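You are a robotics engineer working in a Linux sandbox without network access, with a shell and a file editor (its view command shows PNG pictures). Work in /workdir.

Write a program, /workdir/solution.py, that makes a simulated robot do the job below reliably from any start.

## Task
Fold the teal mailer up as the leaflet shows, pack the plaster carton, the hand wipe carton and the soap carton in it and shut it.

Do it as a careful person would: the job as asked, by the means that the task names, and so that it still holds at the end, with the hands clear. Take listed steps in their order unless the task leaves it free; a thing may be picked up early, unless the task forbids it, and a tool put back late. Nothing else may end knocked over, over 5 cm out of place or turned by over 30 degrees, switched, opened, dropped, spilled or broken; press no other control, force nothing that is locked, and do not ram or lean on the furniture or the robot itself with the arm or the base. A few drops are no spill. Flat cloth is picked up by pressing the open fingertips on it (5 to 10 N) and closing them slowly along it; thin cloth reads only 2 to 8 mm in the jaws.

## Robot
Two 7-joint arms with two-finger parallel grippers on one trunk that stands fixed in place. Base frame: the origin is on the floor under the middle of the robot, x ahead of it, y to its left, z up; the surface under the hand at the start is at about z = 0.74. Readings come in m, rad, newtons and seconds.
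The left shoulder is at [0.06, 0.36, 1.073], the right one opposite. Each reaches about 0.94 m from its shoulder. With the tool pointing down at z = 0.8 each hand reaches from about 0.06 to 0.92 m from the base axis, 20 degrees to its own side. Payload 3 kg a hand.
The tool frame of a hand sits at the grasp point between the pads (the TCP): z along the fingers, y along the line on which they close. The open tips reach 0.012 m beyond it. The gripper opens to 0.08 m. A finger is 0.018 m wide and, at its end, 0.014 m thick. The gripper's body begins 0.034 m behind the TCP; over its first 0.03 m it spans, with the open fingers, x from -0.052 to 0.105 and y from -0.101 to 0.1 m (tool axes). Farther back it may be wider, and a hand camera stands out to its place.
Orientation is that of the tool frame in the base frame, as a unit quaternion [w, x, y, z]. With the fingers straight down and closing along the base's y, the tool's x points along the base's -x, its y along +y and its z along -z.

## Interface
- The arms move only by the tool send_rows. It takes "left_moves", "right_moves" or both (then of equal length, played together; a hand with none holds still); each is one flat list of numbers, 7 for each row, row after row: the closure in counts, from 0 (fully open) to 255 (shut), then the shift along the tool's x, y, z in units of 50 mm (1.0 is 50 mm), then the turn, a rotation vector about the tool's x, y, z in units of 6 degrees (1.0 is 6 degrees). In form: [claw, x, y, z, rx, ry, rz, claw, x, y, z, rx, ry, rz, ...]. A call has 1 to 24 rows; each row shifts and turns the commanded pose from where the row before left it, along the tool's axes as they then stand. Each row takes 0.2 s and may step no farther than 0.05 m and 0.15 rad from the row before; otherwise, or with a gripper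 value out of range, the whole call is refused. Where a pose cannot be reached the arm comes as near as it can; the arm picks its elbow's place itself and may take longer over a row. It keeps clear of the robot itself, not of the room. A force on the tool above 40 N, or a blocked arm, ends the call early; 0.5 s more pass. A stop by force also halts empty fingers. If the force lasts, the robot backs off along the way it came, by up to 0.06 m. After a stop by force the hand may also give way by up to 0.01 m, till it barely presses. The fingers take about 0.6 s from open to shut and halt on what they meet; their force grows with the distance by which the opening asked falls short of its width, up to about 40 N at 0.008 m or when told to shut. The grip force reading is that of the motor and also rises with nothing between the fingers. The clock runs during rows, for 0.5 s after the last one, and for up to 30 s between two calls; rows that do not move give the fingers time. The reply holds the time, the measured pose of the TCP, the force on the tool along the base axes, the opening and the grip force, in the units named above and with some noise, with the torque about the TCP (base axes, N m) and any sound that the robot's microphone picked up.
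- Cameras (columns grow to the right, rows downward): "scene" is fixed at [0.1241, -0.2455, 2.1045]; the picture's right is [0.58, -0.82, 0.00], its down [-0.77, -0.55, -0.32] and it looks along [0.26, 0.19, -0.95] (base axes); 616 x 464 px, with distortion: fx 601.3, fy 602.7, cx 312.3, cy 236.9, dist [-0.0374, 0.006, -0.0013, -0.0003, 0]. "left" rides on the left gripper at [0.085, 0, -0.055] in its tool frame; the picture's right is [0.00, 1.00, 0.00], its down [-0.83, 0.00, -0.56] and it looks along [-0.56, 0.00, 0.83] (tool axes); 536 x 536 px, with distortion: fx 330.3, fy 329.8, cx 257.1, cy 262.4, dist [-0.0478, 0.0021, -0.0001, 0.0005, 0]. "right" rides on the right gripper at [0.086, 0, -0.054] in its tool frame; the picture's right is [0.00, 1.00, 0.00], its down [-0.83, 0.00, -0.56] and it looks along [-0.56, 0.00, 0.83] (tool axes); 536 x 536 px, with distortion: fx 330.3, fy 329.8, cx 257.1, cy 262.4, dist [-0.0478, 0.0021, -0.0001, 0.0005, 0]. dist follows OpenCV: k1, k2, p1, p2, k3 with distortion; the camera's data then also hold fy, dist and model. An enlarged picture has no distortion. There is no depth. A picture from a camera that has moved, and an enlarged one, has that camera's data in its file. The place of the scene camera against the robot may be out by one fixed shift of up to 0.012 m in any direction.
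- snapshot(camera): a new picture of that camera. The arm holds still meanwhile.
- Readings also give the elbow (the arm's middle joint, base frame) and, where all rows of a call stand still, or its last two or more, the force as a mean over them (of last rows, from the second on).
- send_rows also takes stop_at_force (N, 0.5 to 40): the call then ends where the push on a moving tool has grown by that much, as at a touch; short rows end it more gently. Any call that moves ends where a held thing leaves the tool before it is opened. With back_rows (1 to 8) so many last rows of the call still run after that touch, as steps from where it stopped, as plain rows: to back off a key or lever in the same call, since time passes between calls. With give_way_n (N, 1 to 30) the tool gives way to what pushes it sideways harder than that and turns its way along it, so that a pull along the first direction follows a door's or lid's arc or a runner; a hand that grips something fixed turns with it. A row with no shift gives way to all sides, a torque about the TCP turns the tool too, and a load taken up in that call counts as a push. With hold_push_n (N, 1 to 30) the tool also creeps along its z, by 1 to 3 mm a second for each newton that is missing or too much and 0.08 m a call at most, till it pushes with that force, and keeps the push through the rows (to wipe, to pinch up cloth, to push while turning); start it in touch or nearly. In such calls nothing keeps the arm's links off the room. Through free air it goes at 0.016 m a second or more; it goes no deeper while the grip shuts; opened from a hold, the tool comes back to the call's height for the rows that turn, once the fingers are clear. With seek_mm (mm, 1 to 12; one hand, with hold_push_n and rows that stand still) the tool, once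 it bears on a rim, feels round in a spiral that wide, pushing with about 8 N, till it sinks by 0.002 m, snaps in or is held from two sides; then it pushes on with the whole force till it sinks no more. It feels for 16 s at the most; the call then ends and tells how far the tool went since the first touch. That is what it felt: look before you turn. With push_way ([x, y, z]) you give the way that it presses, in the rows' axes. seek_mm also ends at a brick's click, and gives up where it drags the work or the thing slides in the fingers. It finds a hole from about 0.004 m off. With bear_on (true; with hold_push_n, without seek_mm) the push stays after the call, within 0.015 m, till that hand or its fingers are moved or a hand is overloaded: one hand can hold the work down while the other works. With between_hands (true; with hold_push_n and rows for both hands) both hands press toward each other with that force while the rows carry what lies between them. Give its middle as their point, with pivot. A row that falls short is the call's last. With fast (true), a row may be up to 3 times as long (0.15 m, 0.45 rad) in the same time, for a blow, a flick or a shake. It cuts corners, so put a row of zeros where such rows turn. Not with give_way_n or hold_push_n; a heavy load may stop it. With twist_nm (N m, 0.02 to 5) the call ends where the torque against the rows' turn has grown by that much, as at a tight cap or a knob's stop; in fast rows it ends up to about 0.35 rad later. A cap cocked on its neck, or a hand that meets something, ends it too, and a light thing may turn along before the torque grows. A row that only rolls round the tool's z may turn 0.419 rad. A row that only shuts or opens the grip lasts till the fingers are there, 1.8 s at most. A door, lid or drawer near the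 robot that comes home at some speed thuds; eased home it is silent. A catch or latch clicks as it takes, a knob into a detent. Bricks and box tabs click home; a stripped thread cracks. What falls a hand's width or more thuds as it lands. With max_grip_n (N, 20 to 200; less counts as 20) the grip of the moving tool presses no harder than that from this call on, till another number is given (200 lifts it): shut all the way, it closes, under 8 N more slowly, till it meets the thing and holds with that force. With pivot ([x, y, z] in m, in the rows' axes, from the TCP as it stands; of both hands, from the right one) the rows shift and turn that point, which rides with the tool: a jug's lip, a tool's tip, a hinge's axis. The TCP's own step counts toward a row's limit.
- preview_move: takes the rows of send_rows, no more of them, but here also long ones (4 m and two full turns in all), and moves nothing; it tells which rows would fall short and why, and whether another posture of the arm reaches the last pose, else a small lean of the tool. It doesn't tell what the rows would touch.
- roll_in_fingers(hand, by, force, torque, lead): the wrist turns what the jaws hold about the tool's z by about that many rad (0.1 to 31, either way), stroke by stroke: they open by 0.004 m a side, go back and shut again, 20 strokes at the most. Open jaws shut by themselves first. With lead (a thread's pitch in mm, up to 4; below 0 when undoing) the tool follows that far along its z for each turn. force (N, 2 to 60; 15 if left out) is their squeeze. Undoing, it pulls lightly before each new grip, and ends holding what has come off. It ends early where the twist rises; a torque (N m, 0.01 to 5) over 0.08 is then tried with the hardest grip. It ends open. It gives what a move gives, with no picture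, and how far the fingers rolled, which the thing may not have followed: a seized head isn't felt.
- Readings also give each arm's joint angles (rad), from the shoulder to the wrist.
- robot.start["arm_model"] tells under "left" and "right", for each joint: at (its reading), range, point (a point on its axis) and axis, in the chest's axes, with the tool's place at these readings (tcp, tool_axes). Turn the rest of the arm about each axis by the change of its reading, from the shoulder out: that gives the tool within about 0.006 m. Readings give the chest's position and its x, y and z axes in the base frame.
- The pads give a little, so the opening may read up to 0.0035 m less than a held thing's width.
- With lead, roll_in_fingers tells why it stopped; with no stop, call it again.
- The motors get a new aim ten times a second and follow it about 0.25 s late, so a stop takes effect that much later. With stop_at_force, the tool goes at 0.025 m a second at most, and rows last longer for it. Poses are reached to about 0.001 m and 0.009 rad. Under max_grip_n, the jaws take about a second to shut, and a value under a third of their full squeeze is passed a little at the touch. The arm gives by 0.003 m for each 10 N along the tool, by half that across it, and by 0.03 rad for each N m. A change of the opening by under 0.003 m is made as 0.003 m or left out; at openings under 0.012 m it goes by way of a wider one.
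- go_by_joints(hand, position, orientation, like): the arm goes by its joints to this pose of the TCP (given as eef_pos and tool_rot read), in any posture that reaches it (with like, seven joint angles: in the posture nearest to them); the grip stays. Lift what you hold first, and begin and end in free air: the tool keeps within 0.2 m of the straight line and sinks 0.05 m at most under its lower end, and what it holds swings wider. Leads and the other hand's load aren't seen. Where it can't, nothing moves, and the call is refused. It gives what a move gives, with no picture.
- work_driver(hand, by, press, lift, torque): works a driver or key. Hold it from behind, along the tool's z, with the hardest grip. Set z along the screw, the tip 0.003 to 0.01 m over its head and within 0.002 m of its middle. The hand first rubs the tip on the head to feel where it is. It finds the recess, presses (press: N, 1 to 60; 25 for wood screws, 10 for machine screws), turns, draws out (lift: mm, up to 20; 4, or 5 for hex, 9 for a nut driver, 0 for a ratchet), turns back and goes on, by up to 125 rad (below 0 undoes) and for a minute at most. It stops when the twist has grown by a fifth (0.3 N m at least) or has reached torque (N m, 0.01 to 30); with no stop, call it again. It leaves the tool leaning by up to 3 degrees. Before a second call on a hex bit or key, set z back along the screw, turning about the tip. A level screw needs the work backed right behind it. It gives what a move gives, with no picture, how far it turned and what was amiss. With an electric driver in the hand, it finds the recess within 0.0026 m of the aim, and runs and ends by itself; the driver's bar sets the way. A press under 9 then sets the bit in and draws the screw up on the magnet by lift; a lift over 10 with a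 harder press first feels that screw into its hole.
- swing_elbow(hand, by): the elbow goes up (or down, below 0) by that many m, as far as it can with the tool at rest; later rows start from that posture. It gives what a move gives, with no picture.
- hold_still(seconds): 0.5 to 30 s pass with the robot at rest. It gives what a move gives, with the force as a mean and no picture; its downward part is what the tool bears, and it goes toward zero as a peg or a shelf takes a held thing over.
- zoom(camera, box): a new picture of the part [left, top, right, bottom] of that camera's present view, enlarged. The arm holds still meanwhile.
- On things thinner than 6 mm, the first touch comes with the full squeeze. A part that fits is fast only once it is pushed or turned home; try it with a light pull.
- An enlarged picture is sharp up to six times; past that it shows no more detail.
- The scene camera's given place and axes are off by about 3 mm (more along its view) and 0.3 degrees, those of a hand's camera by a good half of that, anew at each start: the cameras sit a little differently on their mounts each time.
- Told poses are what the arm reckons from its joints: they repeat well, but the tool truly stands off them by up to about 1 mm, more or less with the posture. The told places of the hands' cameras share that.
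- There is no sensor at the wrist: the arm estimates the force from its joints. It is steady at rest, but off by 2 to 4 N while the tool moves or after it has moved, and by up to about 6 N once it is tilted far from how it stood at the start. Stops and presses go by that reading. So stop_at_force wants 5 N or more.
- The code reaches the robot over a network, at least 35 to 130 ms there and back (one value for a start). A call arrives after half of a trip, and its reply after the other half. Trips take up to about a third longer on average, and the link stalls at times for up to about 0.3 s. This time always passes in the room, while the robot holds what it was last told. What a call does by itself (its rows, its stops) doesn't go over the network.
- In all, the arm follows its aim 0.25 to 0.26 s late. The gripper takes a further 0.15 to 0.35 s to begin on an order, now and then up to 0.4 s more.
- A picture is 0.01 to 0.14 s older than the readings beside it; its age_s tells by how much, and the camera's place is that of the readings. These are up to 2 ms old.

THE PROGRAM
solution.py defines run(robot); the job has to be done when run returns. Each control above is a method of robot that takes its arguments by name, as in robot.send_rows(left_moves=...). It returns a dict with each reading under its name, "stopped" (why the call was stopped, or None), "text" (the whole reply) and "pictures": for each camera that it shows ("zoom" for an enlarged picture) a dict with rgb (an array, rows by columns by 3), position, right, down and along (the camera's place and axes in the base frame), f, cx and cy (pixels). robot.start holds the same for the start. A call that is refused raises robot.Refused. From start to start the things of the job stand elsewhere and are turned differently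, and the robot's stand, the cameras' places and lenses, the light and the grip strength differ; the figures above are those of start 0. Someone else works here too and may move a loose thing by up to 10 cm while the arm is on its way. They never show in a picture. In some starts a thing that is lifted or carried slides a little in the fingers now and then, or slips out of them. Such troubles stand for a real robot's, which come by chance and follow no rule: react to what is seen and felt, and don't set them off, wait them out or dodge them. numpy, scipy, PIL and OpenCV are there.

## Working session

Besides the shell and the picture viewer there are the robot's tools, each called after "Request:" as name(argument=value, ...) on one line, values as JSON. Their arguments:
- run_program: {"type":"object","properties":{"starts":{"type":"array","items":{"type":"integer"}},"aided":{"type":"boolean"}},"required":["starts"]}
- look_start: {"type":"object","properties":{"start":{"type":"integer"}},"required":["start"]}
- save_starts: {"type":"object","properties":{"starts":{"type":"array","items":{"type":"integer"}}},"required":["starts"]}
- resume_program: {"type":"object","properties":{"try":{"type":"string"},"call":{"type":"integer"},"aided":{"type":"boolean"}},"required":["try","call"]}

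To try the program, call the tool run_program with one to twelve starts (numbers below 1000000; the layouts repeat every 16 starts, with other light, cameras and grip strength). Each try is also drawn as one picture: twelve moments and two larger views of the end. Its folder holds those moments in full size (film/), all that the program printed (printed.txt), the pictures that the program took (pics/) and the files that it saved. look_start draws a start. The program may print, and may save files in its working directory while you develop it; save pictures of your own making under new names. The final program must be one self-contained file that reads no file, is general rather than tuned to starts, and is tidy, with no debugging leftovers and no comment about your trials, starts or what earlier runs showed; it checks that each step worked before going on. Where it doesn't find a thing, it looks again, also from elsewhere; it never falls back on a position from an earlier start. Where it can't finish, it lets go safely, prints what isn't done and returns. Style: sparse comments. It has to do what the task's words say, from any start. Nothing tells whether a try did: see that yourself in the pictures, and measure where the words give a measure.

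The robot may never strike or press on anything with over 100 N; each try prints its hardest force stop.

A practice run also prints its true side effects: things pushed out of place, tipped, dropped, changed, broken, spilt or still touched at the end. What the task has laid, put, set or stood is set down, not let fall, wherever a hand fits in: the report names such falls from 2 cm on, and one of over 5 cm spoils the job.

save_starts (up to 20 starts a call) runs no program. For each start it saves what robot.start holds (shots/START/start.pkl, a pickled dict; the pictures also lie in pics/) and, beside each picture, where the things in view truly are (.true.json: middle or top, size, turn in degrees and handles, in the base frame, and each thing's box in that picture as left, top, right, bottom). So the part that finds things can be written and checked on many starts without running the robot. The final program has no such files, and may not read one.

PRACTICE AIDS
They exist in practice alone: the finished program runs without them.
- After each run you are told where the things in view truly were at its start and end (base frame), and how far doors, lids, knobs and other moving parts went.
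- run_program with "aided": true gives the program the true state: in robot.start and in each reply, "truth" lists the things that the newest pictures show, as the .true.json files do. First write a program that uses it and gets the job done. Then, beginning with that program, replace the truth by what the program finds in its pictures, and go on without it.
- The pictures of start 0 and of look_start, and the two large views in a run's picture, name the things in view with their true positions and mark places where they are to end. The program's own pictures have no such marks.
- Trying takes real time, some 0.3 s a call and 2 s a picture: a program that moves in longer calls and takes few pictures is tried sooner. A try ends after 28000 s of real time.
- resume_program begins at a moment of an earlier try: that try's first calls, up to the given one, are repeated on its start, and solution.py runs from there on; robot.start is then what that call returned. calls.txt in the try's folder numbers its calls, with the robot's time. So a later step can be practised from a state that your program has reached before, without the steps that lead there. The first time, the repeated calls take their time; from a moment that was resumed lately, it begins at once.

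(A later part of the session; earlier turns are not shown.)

```bash
cd /workdir; cat src/b_vision.py
```

```text
# name: (length, width, hue, least saturation)
CARTONS = {'plaster carton': (90, 46, 221, 0.17), 'hand wipe carton': (85, 48, 44, 0.22),
           'soap carton': (72, 44, 324, 0.11)}
CARTON_HEIGHT = 17
SIDES = (1, -1)


def cut_pattern():
    """name: (parent, a point of the crease on one of the axes, outline in the flat blank)."""
    def mirror(half):
        return half + [(-x, y) for x, y in half[::-1]]

    tuck_corner = [(65.3 + 20 * cos(a), 264 + 20 * sin(a)) for a in (0, 30, 60, 90)]
    thumb_notch = [(10.5, -117.3), (7.5, -110), (1, -107)]
    panels = {'floor': (None, None, mirror([(100.7, -59), (100.7, 59)])),
              'front': ('floor', (0, -59), mirror([(97.3, -59), (97.3, -117.3)] + thumb_notch)),
              'back': ('floor', (0, 59), mirror([(97.3, 59), (97.3, 117)])),
              'lid': ('back', (0, 117), mirror([(89.5, 117), (89.5, 231.6)])),
              'tuck': ('lid', (0, 231.6), mirror([(85.3, 231.6)] + tuck_corner))}
    ear = [(97.3, 63), (149, 63), (153, 67), (153, 99.6), (128, 113.4), (97.3, 116)]
    wing = [(89.5, 120.5), (100.5, 123), (113, 132), (127, 148.5), (139, 168), (139, 208.4), (89.5, 226)]
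    for s in SIDES:
        for name, parent, outline in (
                ('front ear', 'front', [(x, -y) for x, y in ear]), ('back ear', 'back', ear), ('wing', 'lid', wing),
                ('outer', 'floor', [(100.7, -60.4), (158.7, -60.4), (158.7, 60.4), (100.7, 60.4)]),
                ('top', ('outer', s), [(158.7, -57), (165.6, -56.6), (165.6, 56.6), (158.7, 57)]),
                ('inner', ('top', s), [(165.6, -56.6), (222.8, -53.5), (222.8, 53.5), (165.6, 56.6)])):
            panels[name, s] = parent, (s * outline[0][0], 0), [(s * x, y) for x, y in outline]
    return panels


class Pattern:
    """The flat blank as a map of its panels and as short pieces of their rims."""

    def __init__(self):
        self.panels = cut_pattern()
        self.names = list(self.panels)
        self.map, rims = np.full((1300, 1300), -1, np.int16), []
        for index, (_, _, outline) in enumerate(self.panels.values()):
            outline = np.array([(x, y, 0.0) for x, y in outline])
            cv2.fillPoly(self.map, [np.int32(16 * (2 * outline[:, :2] + 650))], index, shift=4)
            turn = np.sign(cv2.contourArea(np.float32(outline[:, :2]), oriented=True))
            for a, b in zip(outline, np.roll(outline, -1, axis=0)):
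                length = np.linalg.norm(b - a)
                n, out = int(length / 7) + 1, np.cross(b - a, (0, 0, turn)) / length
                rims += [(index, *(a + (b - a) * (k + 0.5) / n), *((b - a) / n / 2), *out) for k in range(n)]
        rims = np.array(rims)
        self.owner, self.point, self.half, self.out = rims[:, 0].astype(int), rims[:, 1:4], rims[:, 4:7], rims[:, 7:]
        self.cut = self.panel_at(self.point + 0.9 * self.out) < 0
        self.slit = self.cut & (self.panel_at(self.point + 4.5 * self.out) >= 0)
        self.ends = np.flatnonzero(np.diff(self.owner)) + 1

    def panel_at(self, points):
        column, row = np.moveaxis(np.clip(2 * points[..., :2] + 650.5, 0, 1299).astype(int), -1, 0)
        return self.map[row, column]


PATTERN = Pattern()
CREASES = [name for name in PATTERN.names[1:] if name[0] != 'top']
RANGES = {name: {'lid': (-45, 105), 'inner': (-20, 186), 'front ear': (-100, 105)}.get(
    name if isinstance(name, str) else name[0], (-20, 105)) for name in CREASES}
FACE = np.array([0, 0, 1.5])


class Mailer:
    """Where the mailer lies and how far each crease is folded; an inner wall's angle includes its wall top's."""

    def __init__(self, frame, fold=None):
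        self.frame, self.fold = frame, dict(fold or dict.fromkeys(CREASES, 0.0))

    def changed(self, shift=(0, 0, 0), turns=()):
        x, y, _ = self.frame.origin
        return Mailer(Frame(x + shift[0], y + shift[1], self.frame.yaw + shift[2]),
                      {name: angle + dict(turns).get(name, 0) for name, angle in self.fold.items()})

    def locked(self, side):
        return self.fold['outer', side] > 80 and self.fold['inner', side] > 160

    def loose(self):
        """The creases that no locked side wall holds."""
        held = [name for s in SIDES if self.locked(s)
                for name in ('front', 'back', ('front ear', s), ('back ear', s), ('inner', s))]
        return [name for name in CREASES if name not in held]

    def placed(self):
        """For each panel, the axes and origin that carry its middle plane from the flat blank into the room."""
        placed, angles = {'floor': (self.frame.axes, self.frame.point(FACE))}, dict(self.fold)
        for s in SIDES:
            angles['top', s] = angles['inner', s] * (0.2 + angles['inner', s] / 600)
            angles['inner', s] -= angles['top', s]
        for name in PATTERN.names[1:]:
            parent, (x, y), _ = PATTERN.panels[name]
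            axes, origin = placed[parent]
            turned = axes @ (rx(np.sign(y) * angles[name]) if y else ry(-np.sign(x) * angles[name]))
            placed[name] = turned, origin + (axes - turned) @ (x, y, 0)
        return [np.array(part) for part in zip(*placed.values())]

    def rims(self):
        return carried(self.placed(), PATTERN.owner, PATTERN.point)

    def possible(self):
        return self.rims()[:, 2].min() > -6 and all(
            RANGES[name][0] < angle < RANGES[name][1] for name, angle in self.fold.items())


def carried(placed, panels, points):
    """Where points of the flat blank are, once its panels are placed."""
    return placed[1][panels] + np.einsum('nij,...nj->...ni', placed[0][panels], points)


def sample(image, pixels):
    if not pixels.size:
        return np.zeros(pixels.shape[:-1] + image.shape[2:])
    flat = np.float32(pixels).reshape(len(pixels), -1, 2)
    return cv2.remap(image, flat, None, cv2.INTER_LINEAR).reshape(pixels.shape[:-1] + image.shape[2:])


class View:
    """A hand camera's picture, taken with the jaws open."""

    def __init__(self, picture, hand, mount):
        self.hand = hand
        self.told = 1000 * np.array(picture['position']) - TABLE, np.column_stack(
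            [picture['right'], picture['down'], picture['along']])
        self.remount(mount)
        self.focus = np.array([picture['f'], picture.get('fy', picture['f'])])
        self.middle, self.dist = np.array([picture['cx'], picture['cy']]), picture.get('dist', np.zeros(5))
        rgb = picture['rgb'].astype(np.float32)
        bright, dim = rgb.max(axis=2), rgb.min(axis=2)
        self.rgb = rgb = rgb * np.float32(0.55 / np.median(rgb[(dim > 0.75 * bright) & (bright > 60)], axis=0))
        self.hsv = cv2.cvtColor(cv2.GaussianBlur(rgb, (0, 0), 0.7), cv2.COLOR_RGB2HSV)
        grid = np.dstack(np.indices(rgb.shape[:2], float)[::-1])
        x, y = np.moveaxis((grid - self.middle) / self.focus, 2, 0)
        fingers = (y > 0.23) & (abs(x) > 0.32) | (y > 0.71)
        self.clear = cv2.erode(np.uint8(~fingers), np.ones((7, 7)), borderValue=0)
        self.teal = cv2.GaussianBlur(np.maximum(rgb[..., 1:].min(axis=2) - rgb[..., 0], 0), (0, 0), 0.7)
        self.tint = self.teal / (self.hsv[..., 2] + 0.02)
        self.blot = self.coloured(187, 16, 0.3) * self.clear
        # Teal at the back of the table counts for little: the leaflet there has teal drawings.
        weight = np.where(self.ground(grid.reshape(-1, 2))[:, 0] > 820, 0.15, 1).reshape(x.shape)
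        self.vote = np.clip((self.tint - 0.27) / 0.1, -1, weight * self.coloured(187, 20, 0)) * self.clear

    def remount(self, mount):
        """Apply the camera's own shift and turn on its mount."""
        place, axes = self.told
        self.place = place + axes @ mount[:3]
        self.axes = axes @ Rotation.from_rotvec(mount[3:], degrees=True).as_matrix()

    def coloured(self, hue, spread, saturation):
        h, s, v = np.moveaxis(self.hsv, 2, 0)
        return np.uint8((abs(wrap(h - hue)) < spread) & (s > saturation) & (v > 0.05))

    def carton(self, name):
        return self.coloured(CARTONS[name][2], 15, CARTONS[name][3])

    def project(self, points):
        local = (points - self.place) @ self.axes
        x, y = np.moveaxis(np.clip(local[..., :2] / np.maximum(local[..., 2:], 1), -2, 2), -1, 0)
        (k1, k2, p1, p2, k3), rr = self.dist, x * x + y * y
        scale = 1 + rr * (k1 + rr * (k2 + rr * k3))
        return self.middle + self.focus * np.stack([x * scale + 2 * p1 * x * y + p2 * (rr + 2 * x * x),
                                                    y * scale + 2 * p2 * x * y + p1 * (rr + 2 * y * y)], axis=-1)

    def ground(self, pixels, z=0):
        flat = cv2.undistortPoints(((pixels - self.middle) / self.focus)[:, None], np.eye(3), np.array(self.dist))[:, 0]
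        rays = np.column_stack([flat, np.ones(len(flat))]) @ self.axes.T
        return self.place + rays * (z - self.place[2]) / np.minimum(rays[:, 2:], -1e-3)


def sketch(placed, view, scale=1):
    """Draw the teal that a view should show. Also returns the rim pieces in sight and their ways to the camera."""
    def pixels(panels, points):
        return np.int32(16 * scale * view.project(carried(placed, panels, points)))

    axes, origins = placed
    drawn = np.zeros(scale * np.array(view.clear.shape), np.uint8)
    for face in pixels(PATTERN.owner, PATTERN.point - PATTERN.half + [[-FACE], [FACE]]):
        for polygon in np.split(face, PATTERN.ends):
            cv2.fillPoly(drawn, [polygon], 1, shift=4)
    eye = np.einsum('pi,pij->pj', view.place - origins, axes)
    sight = eye[PATTERN.owner] - PATTERN.point
    sight /= np.linalg.norm(sight, axis=1, keepdims=True)
    flutes = PATTERN.cut & (np.einsum('ni,ni->n', sight, PATTERN.out) > 0.6 / scale - 0.1)
    asked = np.flatnonzero(flutes | (scale > 1))
    rays = (carried(placed, PATTERN.owner[asked], (PATTERN.point + 0.3 * PATTERN.out)[asked]) - view.place) @ axes
    part, panel = -eye[:, 2:] / (rays[..., 2] + 1e-9), np.arange(len(axes))[:, None]
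    hidden = (PATTERN.panel_at(eye[:, None] + part[..., None] * rays) == panel) & (part > 0) & (part < 1)
    shown = asked[~(hidden & (panel != PATTERN.owner[asked])).any(axis=0)]
    cut = shown[flutes[shown]]
    ends = [PATTERN.point[cut] + along * PATTERN.half[cut] + face * FACE
            for along, face in ((-1, -1), (-1, 1), (1, 1), (1, -1))]
    for quad in pixels(PATTERN.owner[cut], np.array(ends)).swapaxes(0, 1).copy():
        cv2.fillConvexPoly(drawn, quad, 0, shift=4)
    return drawn, shown, sight[shown]


def misfit(mailer, views):
    """The lower, the better the teal that the mailer should show agrees with the views."""
    placed = mailer.placed()
    return -sum(view.vote[sketch(placed, view)[0] > 0].sum() for view in views)


def shuffle(mailer, views, steps):
    """Shift and turn the mailer for as long as it fits better."""
    best = misfit(mailer, views)
    for step in steps:
        while True:
            tries = [mailer.changed(way * step * [1, 1, 0.4]) for way in np.vstack([np.eye(3), -np.eye(3)])]
            costs = [misfit(other, views) for other in tries]
            if min(costs) >= best:
                break
            best, mailer = min(costs), tries[np.argmin(costs)]
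    return mailer


def search(mailer, views):
    """Find the mailer, folded as it is, anywhere in the views."""
    blobs = []
    for view in views:
        count, labels, sizes, _ = cv2.connectedComponentsWithStats(view.blot)
        if count > 1:
            blobs.append(view.ground(1.0 * np.argwhere(labels == 1 + sizes[1:, 4].argmax())[::9, ::-1]))
    if not blobs:
        return mailer
    middle, own = np.median(np.vstack(blobs), axis=0), mailer.frame.local(mailer.rims().mean(axis=0))
    tries = [shuffle(Mailer(Frame(*(middle - rz(yaw) @ own)[:2], yaw), mailer.fold), views, (32, 16))
             for yaw in range(0, 360, 30)]
    return shuffle(min(tries, key=lambda other: misfit(other, views)), views, (8, 4, 2))


def match_edges(mailer, view, reach):
    """Pair each place where the teal should end with the nearest one where it does; weigh how clearly it does."""
    placed = mailer.placed()
    drawn, shown, sight = sketch(placed, view, 3)
    plain = ~PATTERN.slit[shown] | (mailer.rims()[shown, 2] > 8)
    shown, sight = shown[plain], sight[plain]
    bulge = np.cross(sight, PATTERN.half[shown])
    bulge = np.where(PATTERN.cut[shown, None], FACE, 1.5 * bulge / np.linalg.norm(bulge, axis=1, keepdims=True))
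    panels, points = np.tile(PATTERN.owner[shown], 2), np.vstack([PATTERN.point[shown] + way * bulge for way in SIDES])
    pixels, ahead = view.project(carried(placed, panels, [points, points + np.tile(PATTERN.half[shown], (2, 1))]))
    length = np.linalg.norm(ahead - pixels, axis=1) + 1e-9
    normals = (ahead - pixels)[:, ::-1] * [1, -1] / length[:, None]
    inner, outer = (sample(drawn, 3 * pixels + 2 * way * normals).astype(int) for way in (-1, 1))
    keep = (inner != outer) & (sample(view.clear, pixels) > 0)
    pixels, normals = pixels[keep], (normals * (inner - outer)[:, None])[keep]
    offsets = np.arange(-reach - 0.5, reach + 0.6, 0.5)
    profile = sample(view.teal, pixels[:, None] + offsets[:, None] * normals[:, None])
    drop, offsets = np.maximum(profile[:, :-2] - profile[:, 2:], 0), offsets[1:-1]
    peak = offsets[(drop * np.exp(-(offsets / reach) ** 2)).argmax(axis=1)]
    near = drop ** 2 * (abs(offsets - peak[:, None]) <= 1.5) + 1e-12
    found = pixels + normals * (near @ offsets / near.sum(axis=1))[:, None]
    fall = sample(view.tint, found - 2 * normals) - sample(view.tint, found + 1.5 * normals)
    size, clear = np.minimum(length[keep] / 2.5, 1), np.clip(fall / 0.15 - 0.2, 0, 1)
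    return panels[keep], points[keep], found, normals, size, clear


def edge_misses(mailer, views, matches):
    placed = mailer.placed()
    return np.concatenate([size * clear * ((view.project(carried(placed, panels, points)) - found) * normals).sum(1)
                           for view, (panels, points, found, normals, size, clear) in zip(views, matches)])


def agreement(mailer, views):
    """The part of the mailer's edges that the views show where they should be."""
    size, clear = np.hstack([match_edges(mailer, view, 1.5)[4:] for view in views])
    return size @ clear / (size.sum() + 20)


def refine(mailer, views):
    """Adjust the place and the creases a little, so that the edges lie on those that are seen."""
    def unpack(numbers):
        return mailer.changed(numbers[:3], dict(zip(loose, 3 * numbers[3:])))

    def misses(numbers):
        return np.concatenate([edge_misses(unpack(numbers), views, matches), 0.1 * numbers[:3], numbers[3:]])

    loose = mailer.loose()
    numbers = np.zeros(3 + len(loose))
    for reach in (5, 3):
        matches = [match_edges(unpack(numbers), view, reach) for view in views]
        numbers = least_squares(misses, numbers, loss='soft_l1', f_scale=0.7, max_nfev=5).x
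    return unpack(numbers)


def swing(mailer, expected, views):
    """Try each crease at all angles, alone and with the next panel keeping its slope."""
    def cost(other):
        surprise = sum(np.sqrt(abs(other.fold[name] - expected.fold[name]) + 4) for name in CREASES)
        return misfit(other, views) + 8 * surprise

    chains = [('back', 'lid'), ('lid', 'tuck')] + [(('outer', s), ('inner', s)) for s in SIDES]
    for names in [(name,) for name in CREASES] + chains:
        for sweep in (range(-180, 181, 6), (-4, -2, 0, 2, 4)):
            if set(names) <= set(mailer.loose()):
                tries = [mailer.changed(turns=dict(zip(names, (by, -by)))) for by in sweep]
                mailer = min(filter(Mailer.possible, tries), key=cost, default=mailer)
    return mailer


def locate(expected, views):
    """The mailer as the views show it, starting from what is expected; None if nothing fits."""
    fits, near = [], shuffle(expected, views, (16, 8, 4, 2))
    for mailer in [near, expected] + [Mailer(near.frame.sub(0, y), near.fold) for y in (20, -20, 40, -40)]:
        for _ in range(3):
            before = misfit(mailer, views)
            mailer = refine(shuffle(swing(mailer, expected, views), views, (8, 4, 2)), views)
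            if misfit(mailer, views) > before - 150:
                break
        fits.append((agreement(mailer, views), mailer))
        if fits[-1][0] > 0.83 - 0.03 * len(fits):
            break
    score, mailer = max(fits, key=lambda fit: fit[0])
    return mailer if score > 0.7 else None


def calibrate(blank, views):
    """Fit the flat blank's place together with how both cameras sit on their mounts."""
    def unpack(numbers):
        mounts = dict(zip(HANDS, numbers[3:].reshape(2, 6) * [2, 2, 2, 0.2, 0.2, 0.2]))
        for view in views:
            view.remount(mounts[view.hand])
        return blank.changed(numbers[:3]), mounts

    def misses(numbers):
        return np.concatenate([edge_misses(unpack(numbers)[0], views, matches), numbers[3:]])

    numbers = np.zeros(15)
    for reach in (9, 5, 3):
        matches = [match_edges(unpack(numbers)[0], view, reach) for view in views]
        numbers = least_squares(misses, numbers, loss='soft_l1', f_scale=0.5, max_nfev=8).x
    return unpack(numbers)


def carton_patch(name, view, within, z):
    """The pixels of a carton's colour that lie together, and where they would be at the height z."""
    mask = cv2.morphologyEx(view.carton(name), cv2.MORPH_OPEN, np.ones((2, 2), np.uint8))
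    pixels = np.argwhere(mask)[:, ::-1] - 0.5
    if len(pixels):
        pixels = pixels[within(view, pixels)]
    if len(pixels) < 60:
        return None
    points = view.ground(pixels, z)
    some = points[::len(points) // 60]
    middle = some[(np.linalg.norm(some[:, None] - some, axis=2) < 45).sum(axis=1).argmax()]
    for _ in range(3):
        keep = np.linalg.norm(points - middle, axis=1) < 72
        middle = points[keep].mean(axis=0)
    return pixels[keep], points[keep]


def find_carton(name, views, within, bottom=0):
    """The place of a carton that lies flat at the height bottom, and how badly it fits the best view."""
    length, width = CARTONS[name][:2]
    corners = np.array([(x * length / 2, y * width / 2, z) for x in SIDES for y in SIDES for z in (0, CARTON_HEIGHT)])
    ways = np.array([(cos(a), sin(a)) for a in range(0, 360, 10)]).T
    best = None, np.inf
    for view in views:
        patch = carton_patch(name, view, within, bottom + CARTON_HEIGHT)
        if patch is None:
            continue
        (x, y), (a, b), yaw = cv2.minAreaRect(np.float32(patch[1][:, :2]))
        extent, scale = (patch[0] @ ways).max(axis=0), np.linalg.norm(patch[1][0] - view.place) / view.focus[0]

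        def misses(numbers):
            return scale * ((view.project(Frame(*numbers, bottom).point(corners)) @ ways).max(axis=0) - extent)

        fit = least_squares(misses, (x, y, yaw + 90 * (a < b)), loss='soft_l1')
        if np.abs(fit.fun).mean() < best[1]:
            best = Frame(*fit.x, bottom), np.abs(fit.fun).mean()
    return best


def overhang(name, view, pose):
    """How far a held carton reaches from the TCP toward the camera; None if it is not there."""
    (p, axes), reach = pose, np.arange(15.0, 75)
    points = np.array([[[p + axes @ (x, s * y, GRIP_HEIGHT) for y in range(8, 23, 2)] for s in SIDES] for x in reach])
    covered = sample(view.carton(name), view.project(points)).any(axis=2).all(axis=1)
    return reach[covered].max() if covered.any() else None


def table_end(view, side):
    """How far the bare table reaches along y on one side: to its edge or to the tape."""
    ys = side * np.arange(120.0, 680, 2)
    pixels = view.project(np.array([[(x, y, 0) for x in range(420, 760, 5)] for y in ys]))
    bare = (sample(view.clear, pixels) > 0) & (sample(cv2.dilate(view.blot, np.ones((9, 9))), pixels) == 0)
    colours = np.log(sample(view.rgb, pixels) + 0.02)
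    for k in range(len(ys) - 4):
        both = bare[k] & bare[k + 4]
        if both.sum() > 40 and np.quantile(np.abs(colours[k + 4] - colours[k])[both].max(axis=1), 0.2) > 0.07:
            return ys[k + 3]
    return None
```

```bash
cd /workdir; cat > dev/mont.py <<'E'
import sys, cv2, numpy as np
out, cols, *files = sys.argv[1:]
cols=int(cols)
ims=[]
for f in files:
    im=cv2.imread(f); im=cv2.resize(im,(536,536)) if im.shape[0]!=536 else im
    cv2.putText(im,f.split('/')[-1]+' '+f.split('/')[1][-5:],(5,20),0,0.6,(0,0,255),2); ims.append(im)
while len(ims)%cols: ims.append(np.zeros_like(ims[0]))
cv2.imwrite(out,np.vstack([np.hstack(ims[i:i+cols]) for i in range(0,len(ims),cols)]))
E
P=runs/107_start10005/pics; python3 dev/mont.py tmp/m1.png 3 $P/342_left.png $P/408_left.png $P/459_left.png $P/343_right.png $P/409_right.png $P/460_right.png; sed -n 320,470p runs/107_start10005/calls.txt | cut -c1-150 | grep -n -i "snap\|stop\|click" | head -40; head -3 runs/107_start10005/calls.txt; ls dev
```

```text
42:361 745.5 s snapshot
43:362 745.7 s snapshot
90:409 845.1 s snapshot
91:410 845.5 s snapshot
93:412 851.3 s snapshot
94:413 851.5 s snapshot
144:463 952.4 s snapshot
145:464 952.6 s snapshot
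1 3.5 s go_by_joints
2 7.5 s go_by_joints
3 8.8 s send_rows
arm.py
b.sh
cal.py
cb.py
cf.py
ch.py
cm.py
cmp.py
d1.py
d2.py
d3.py
dg.py
dry.py
dry2.py
e1.py
e10.py
e11.py
e12.py
e13.py
e14.py
e15.py
e16.py
e17.py
e18.py
e19.py
e2.py
e20.py
e21.py
e22.py
e23.py
e24.py
e25.py
e26.py
e27.py
e28.py
e3.py
e4.py
e5.py
e6.py
e7.py
e8.py
e9.py
ear2.py
ed.py
ev.py
fl.py
geo.py
ib.py
ib2.py
lay.py
lib.py
lk.py
low.py
mc.py
mk.sh
mont.py
ops.py
ops2.py
ops3.py
ops4.py
ov.py
p.sh
pk.py
pk2.py
q7.py
reach.py
rect.py
res.py
room.py
rr.py
show.py
st.sh
te.py
vt.py
wk.py
```

View /workdir/tmp/m1.png

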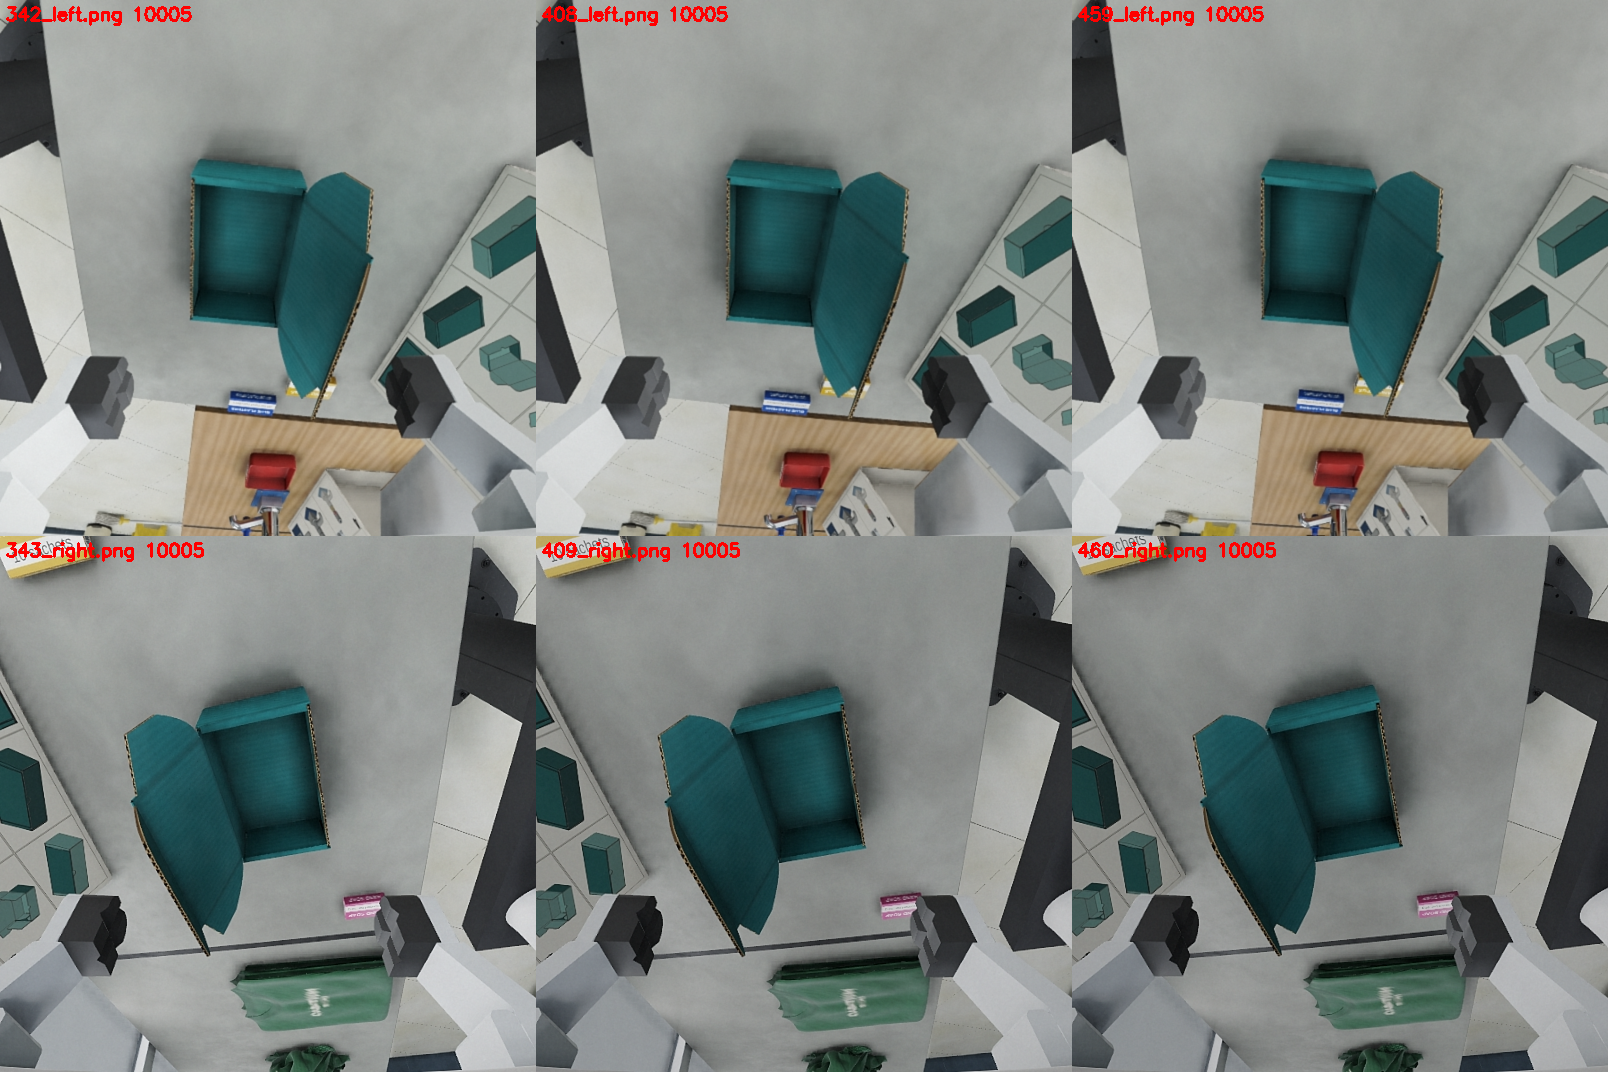

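```bash
cd /workdir; grep -n snapshot runs/107_start10005/calls.txt | tr '\n' ';' | cut -c1-2500; echo; sed -n 290,363p runs/107_start10005/calls.txt | tr '\n' ';'; echo; cat dev/b.sh; grep -n "click" src/*.py
```

```text
4:4 8.9 s snapshot;5:5 9.2 s snapshot;7:7 14.5 s snapshot;8:8 14.8 s snapshot;10:10 18.0 s snapshot;11:11 18.3 s snapshot;13:13 23.3 s snapshot;15:15 24.6 s snapshot;24:24 39.0 s snapshot;27:27 44.0 s snapshot;29:29 45.3 s snapshot;38:38 59.5 s snapshot;41:41 65.0 s snapshot;43:43 66.4 s snapshot;52:52 80.4 s snapshot;55:55 85.0 s snapshot;56:56 85.3 s snapshot;71:71 127.3 s snapshot;72:72 127.6 s snapshot;90:90 164.4 s snapshot;91:91 164.6 s snapshot;105:105 195.5 s snapshot;106:106 195.8 s snapshot;118:118 225.6 s snapshot;119:119 225.9 s snapshot;132:132 255.4 s snapshot;133:133 255.6 s snapshot;145:145 289.9 s snapshot;146:146 290.1 s snapshot;157:157 313.7 s snapshot;158:158 314.0 s snapshot;174:174 360.4 s snapshot;175:175 360.7 s snapshot;192:192 408.4 s snapshot;193:193 408.7 s snapshot;207:207 440.0 s snapshot;208:208 440.3 s snapshot;227:227 487.3 s snapshot;228:228 487.5 s snapshot;242:242 515.0 s snapshot;243:243 515.2 s snapshot;298:298 625.1 s snapshot;299:299 625.4 s snapshot;361:361 745.5 s snapshot;362:362 745.7 s snapshot;409:409 845.1 s snapshot;410:410 845.5 s snapshot;412:412 851.3 s snapshot;413:413 851.5 s snapshot;463:463 952.4 s snapshot;464:464 952.6 s snapshot;516:516 1057.7 s snapshot;517:517 1058.0 s snapshot;566:566 1162.1 s snapshot;567:567 1162.4 s snapshot;569:569 1167.5 s snapshot;570:570 1167.8 s snapshot;623:623 1271.3 s snapshot;624:624 1271.6 s snapshot;684:684 1387.2 s snapshot;685:685 1387.5 s snapshot;734:734 1489.2 s snapshot;735:735 1489.5 s snapshot;

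290 613.3 s send_rows;291 614.6 s send_rows;292 616.1 s send_rows;293 617.5 s send_rows;294 618.9 s send_rows;295 620.4 s send_rows;296 621.8 s send_rows;297 625.0 s send_rows;298 625.1 s snapshot;299 625.4 s snapshot;300 632.8 s send_rows;301 634.3 s send_rows;302 636.1 s send_rows;303 637.0 s send_rows;304 640.6 s send_rows;305 643.0 s send_rows;306 644.0 s send_rows;307 646.0 s send_rows;308 647.9 s send_rows;309 650.2 s send_rows;310 651.7 s send_rows;311 652.9 s send_rows;312 654.6 s send_rows;313 655.8 s send_rows;314 658.6 s send_rows;315 661.0 s send_rows;316 663.1 s send_rows;317 664.9 s send_rows;318 666.5 s send_rows;319 667.8 s send_rows;320 670.6 s send_rows;321 672.8 s send_rows;322 674.4 s send_rows;323 676.1 s send_rows;324 677.8 s send_rows;325 679.0 s send_rows;326 681.7 s send_rows;327 683.9 s send_rows;328 685.6 s send_rows;329 686.8 s send_rows;330 688.5 s send_rows;331 690.1 s send_rows;332 692.9 s send_rows;333 695.1 s send_rows;334 696.7 s send_rows;335 697.9 s send_rows;336 699.6 s send_rows;337 700.8 s send_rows;338 703.4 s send_rows;339 705.7 s send_rows;340 707.3 s send_rows;341 709.0 s send_rows;342 710.7 s send_rows;343 712.1 s send_rows;344 714.7 s send_rows;345 716.9 s send_rows;346 719.2 s send_rows;347 720.6 s send_rows;348 723.5 s send_rows;349 725.7 s send_rows;350 728.2 s send_rows;351 730.2 s send_rows;352 731.9 s send_rows;353 733.1 s send_rows;354 734.6 s send_rows;355 736.0 s send_rows;356 737.2 s send_rows;357 740.5 s send_rows;358 741.3 s send_rows;359 744.5 s go_by_joints;360 745.4 s send_rows;361 745.5 s snapshot;362 745.7 s snapshot;363 753.5 s send_rows;
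src/mk.sh a_base.py b_vision.py c_poses.py d_job.py e_run.py r_state.py z_dev.py
src/a_base.py:109:        self.robot, self.reply, self.clicked = robot, robot.start, False
src/a_base.py:128:        self.clicked |= any('heard' in line and 'click' in line for line in self.reply['text'].splitlines())
src/d_job.py:475:        """Squeeze the curled flap to line its tabs up, and press on it with the palm until they click."""
src/d_job.py:485:        self.arms.clicked = False
src/d_job.py:490:            if self.arms.clicked:
```

```bash
cd /workdir; cat src/a_base.py | sed -n 1,330p; cat src/e_run.py
```

```text
"""Fold the teal mailer up, pack the three cartons in it and shut it.

Lengths are in mm and angles in degrees; heights count from the table. The mailer's frame has
its origin under the middle of its floor, x along the box and y toward the lid. Side +1 or -1
is the one at +x or -x.
"""
import re

import cv2
import numpy as np
from scipy.optimize import least_squares
from scipy.spatial.transform import Rotation

TABLE = np.array([0.0, 0.0, 740.0])
HANDS = {'left': 1, 'right': -1}
TIP = np.array([9.0, 14.0, 12.3])  # half sizes of the shut fingertips and their reach past the TCP
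TRAVEL = 270.0
GRIP_HEIGHT = 20.0
ELBOW_OUT = [-1.5, 0.8, 1.8, 2.4, -0.9, 1.05, 0.9]


class Snag(Exception):
    """A move did not go as planned; the step may be tried again."""


class GiveUp(Exception):
    """A step cannot be finished."""


def sin(a):
    return np.sin(np.radians(a))


def cos(a):
    return np.cos(np.radians(a))


def wrap(a, period=360):
    return (a + period / 2) % period - period / 2


def rx(a):
    return np.array([[1, 0, 0], [0, cos(a), -sin(a)], [0, sin(a), cos(a)]])


def ry(a):
    return np.array([[cos(a), 0, sin(a)], [0, 1, 0], [-sin(a), 0, cos(a)]])


def rz(a):
    return np.array([[cos(a), -sin(a), 0], [sin(a), cos(a), 0], [0, 0, 1]])


def tool(along, camera):
    """Tool axes with the fingers along one direction and the camera toward another."""
    z = np.array(along, float) / np.linalg.norm(along)
    x = np.array(camera, float) - z * np.dot(camera, z)
    x /= np.linalg.norm(x)
    return np.column_stack([x, np.cross(z, x), z])


def upright(azimuth):
    return tool((0, 0, -1), (cos(azimuth), sin(azimuth), 0))


def raised(pose, by):
    return pose[0] + [0, 0, by], pose[1]


def at_height(pose, z):
    return np.array([pose[0][0], pose[0][1], z]), pose[1]


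def halfway(start, end):
    """The pose between two others. The wrists cannot roll the cameras past straight ahead."""
    low, high = sorted((start[1], end[1]), key=lambda axes: axes[2, 2])
    a, b = (np.degrees(np.arctan2(axes[1, 0] + axes[0, 1], axes[0, 0] - axes[1, 1])) % 360 for axes in (low, high))
    half = Rotation.from_rotvec(Rotation.from_matrix(high.T @ low).as_rotvec() / 2).as_matrix()
    return (start[0] + end[0]) / 2, high @ (rz((b - a) / 2) if abs(b - a) > 140 else half)


class Frame:
    """A place and heading on the table."""

    def __init__(self, x, y, yaw, z=0.0):
        self.origin, self.yaw, self.axes = np.array([x, y, z], float), float(yaw), rz(yaw)

    def point(self, p):
        return self.origin + np.asarray(p, float) @ self.axes.T

    def local(self, p):
        return (np.asarray(p, float) - self.origin) @ self.axes

    def pose(self, p, axes):
        return self.point(p), self.axes @ axes

    def sub(self, x, y, turn=0):
        return Frame(*self.point((x, y, 0))[:2], self.yaw + turn)

    def toward(self, other, part):
        xy = self.origin + part * (other.origin - self.origin)
        return Frame(xy[0], xy[1], self.yaw + part * wrap(other.yaw - self.yaw))


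class Arms:
    """Moves the hands along lists of poses and keeps track of what they were told."""

    def __init__(self, robot):
        self.robot, self.reply, self.clicked = robot, robot.start, False
        self.told = {hand: self.pose(hand) for hand in HANDS}
        self.jaws = {hand: self.opening(hand) for hand in HANDS}

    def pose(self, hand):
        w, x, y, z = self.reply[hand + '_tool_rot']
        return 1000 * np.array(self.reply[hand + '_eef_pos']) - TABLE, Rotation.from_quat([x, y, z, w]).as_matrix()

    def force(self, hand):
        return np.array(self.reply[hand + '_contact_force'])

    def opening(self, hand):
        return 1000 * self.reply[hand + '_opening']

    def call(self, control, **arguments):
        try:
            self.reply = control(**arguments)
        except self.robot.Refused as refusal:
            raise Snag(str(refusal))
        self.clicked |= any('heard' in line and 'click' in line for line in self.reply['text'].splitlines())

    def dwell(self, seconds):
        self.call(self.robot.hold_still, seconds=seconds)

    def rows(self, ways, step):
        """Cut the hands' ways into rows, so that they pass their poses together."""
        ways = {hand: [self.told[hand]] + ([way] if isinstance(way, tuple) else way) for hand, way in ways.items()}
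        rows = {hand: [] for hand in ways}
        for leg in range(1, max(map(len, ways.values()))):
            legs = {}
            for hand, way in ways.items():
                (p, axes), (q, goal) = way[min(leg, len(way)) - 1], way[min(leg, len(way) - 1)]
                legs[hand] = p, axes, q - p, Rotation.from_matrix(axes.T @ goal).as_rotvec()
            n = int(max(max(np.linalg.norm(shift) / step, np.linalg.norm(turn) / 0.14)
                        for _, _, shift, turn in legs.values()) - 1e-6) + 1
            for hand, (p, axes, shift, turn) in legs.items():
                rows[hand] += [(p + shift * k / n, axes @ Rotation.from_rotvec(turn * k / n).as_matrix())
                               for k in range(1, n + 1)]
        return rows

    def send(self, ways, **options):
        for hand, way in ways.items():
            (p, axes), numbers = self.told[hand], []
            for q, goal in way:
                turn = Rotation.from_matrix(axes.T @ goal).as_rotvec(degrees=True)
                numbers += [np.clip(255 * (1 - self.jaws[hand] / 80), 0, 255), *(axes.T @ (q - p) / 50), *(turn / 6)]
                p, axes = q, goal
            options[hand + '_moves'] = [float(n) for n in numbers]
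        self.call(self.robot.send_rows, **options)
        self.told.update({hand: way[-1] for hand, way in ways.items()})
        why = self.reply['stopped']
        short = [hand for hand in ways if hand + ' hand out of reach' in self.reply['text']]
        for hand in HANDS:
            if hand in ways and (short or why) or why and 'limit' in why:
                self.told[hand] = self.pose(hand)
        if short:
            raise Snag('the %s hand fell short' % short[0])
        return why

    def move(self, ways, step=45, jaws=None, wait=0, retries=3, **options):
        """Play a pose or a list of poses for each hand in ways, taking up again after a force stop."""
        ways = self.rows(ways, step)
        for hand, way in ways.items():
            way += way[-1:] * wait
            length = len(way)
            if jaws is not None:
                self.jaws[hand] = jaws[hand] if isinstance(jaws, dict) else jaws
        row = 0
        while row < length:
            idle = {hand: pose for hand, pose in self.told.items() if hand not in ways}
            why = self.send({hand: way[row:row + 24] for hand, way in ways.items()}, **options)
            if not why:
                row += 24
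                continue
            retries -= 1
            stop = re.search(r'row (\d+) \((\w+) hand', why)
            # Card that gives way in the jaws is reported as lost, too.
            still_held = stop and 'left the tool' in why and self.opening(stop.group(2)) > 1.5
            if not (still_held or stop and 'limit' in why and retries >= 0):
                raise Snag(why)
            row = max(0, row + int(stop.group(1)) - (1 if still_held else 3))
            for hand, pose in idle.items():
                if np.linalg.norm(pose[0] - self.told[hand][0]) > 2:
                    self.move({hand: pose}, step=1.5, retries=retries)
            self.move({hand: way[row] for hand, way in ways.items()}, step=3, retries=retries)

    def feel(self, hand, way, step=5):
        """Follow a short way to its end, unless the hand keeps meeting something. Returns whether it got there."""
        return any(not self.send(self.rows({hand: way}, step), stop_at_force=12) for _ in range(3))

    def hop(self, goals, jaws=None):
        """Go up, then set the jaws while going across, then go down."""
        if any(self.told[hand][0][2] < TRAVEL - 1 for hand in goals):
            self.move({hand: at_height(self.told[hand], max(TRAVEL, self.told[hand][0][2])) for hand in goals})
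        for hand in goals:
            if np.linalg.norm(self.told[hand][0] - self.pose(hand)[0]) > 2.5:
                self.told[hand] = self.pose(hand)
        tops = {hand: at_height(goal, max(TRAVEL, goal[0][2])) for hand, goal in goals.items()}
        self.move({hand: [halfway(self.told[hand], top), top, goals[hand]] for hand, top in tops.items()}, jaws=jaws)

    def unfold(self, hand, pose):
        """Reach a pose by the joints, with the elbow out to the side."""
        x, y, z, w = Rotation.from_matrix(pose[1]).as_quat().tolist()
        self.call(self.robot.go_by_joints, hand=hand, position=((pose[0] + TABLE) / 1000).tolist(),
                  orientation=[w, x, y, z], like=ELBOW_OUT)
        self.told[hand] = self.pose(hand) if self.reply['stopped'] else pose

    def elbow(self, hand):
        """How far the elbow stands out to its side and up, from the line between shoulder and wrist."""
        p, axes = self.pose(hand)
        shoulder = np.array([60, 360 * HANDS[hand], 1073]) - TABLE
        up, across, _ = tool(p - 207 * axes[:, 2] - shoulder, (0, 0, 1)).T
        elbow = 1000 * np.array(self.reply[hand + '_elbow']) - TABLE - shoulder
        return -HANDS[hand] * elbow @ across, elbow @ up, up[2]

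    def elbows_out(self):
        """The forearms meet when the elbows stand straight up or inward."""
        for hand in HANDS:
            out, up, upright_part = self.elbow(hand)
            if out < 0.15 * up:
                pose = self.told[hand]
                top = at_height(pose, max(TRAVEL + 30, pose[0][2]))
                self.move({hand: top})
                self.unfold(hand, top)
                self.move({hand: pose})
            elif out < 0.73 * up:
                sink = upright_part * (up - np.hypot(out, up) * cos(50))
                self.call(self.robot.swing_elbow, hand=hand, by=-float(sink) / 1000)

    def withdraw(self, hand):
        """Draw a hand back along its fingers and lift it; from the edge of its reach, by way of the middle."""
        for detour in (0, 30, 30, 30):
            p, axes = self.told[hand]
            inward = np.array([520, 300 * HANDS[hand], p[2]]) - p
            p = p + detour * inward / np.linalg.norm(inward)
            back = p - 110 * axes[:, 2], axes
            try:
                return self.move({hand: [(p, axes), back, at_height(back, max(TRAVEL, back[0][2]))]}, step=15)
            except Snag as snag:
                print('drawing back:', snag)

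    def let_go(self):
        """Set down what is carried, open the jaws and take the hands away."""
        for hand in sorted(HANDS, key=self.opening, reverse=True):
            if self.told[hand][0][2] > TRAVEL - 20:
                continue
            try:
                self.dwell(1)
                width = self.opening(hand)
                if width > 35 and self.jaws[hand] == 0:
                    self.feel(hand, at_height(self.told[hand], GRIP_HEIGHT), 10)
                if width > 1.5:
                    self.move({hand: self.told[hand]}, jaws=min(80, width + 12) if width > 35 else 80, wait=3)
                self.withdraw(hand)
            except Snag as snag:
                print('while letting go:', snag)
def work(job):
    stages = [('finding the mailer and the cartons', job.get_bearings), ('laying the blank ready', job.lay_ready),
              ('folding the front and back walls up', job.do_long_walls), ('folding the ears in', job.do_ears),
              ('rolling the side walls over', job.do_side_walls), ('packing the cartons', job.do_cartons),
              ('folding the wings in', job.do_wings), ('shutting the lid', job.do_lid)]
    setbacks, unsure = 0, False
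    while stages and setbacks < 3:
        try:
            if unsure:
                job.look()
            stages[0][1]()
            stages, unsure = stages[1:], False
        except Exception as trouble:
            print('trouble:', trouble)
            job.arms.let_go()
            setbacks, unsure = setbacks + 1, job.flat is not None
    print('not done: ' + ', '.join(name for name, _ in stages) if stages else 'done')


def run(robot):
    work(Job(robot))
```

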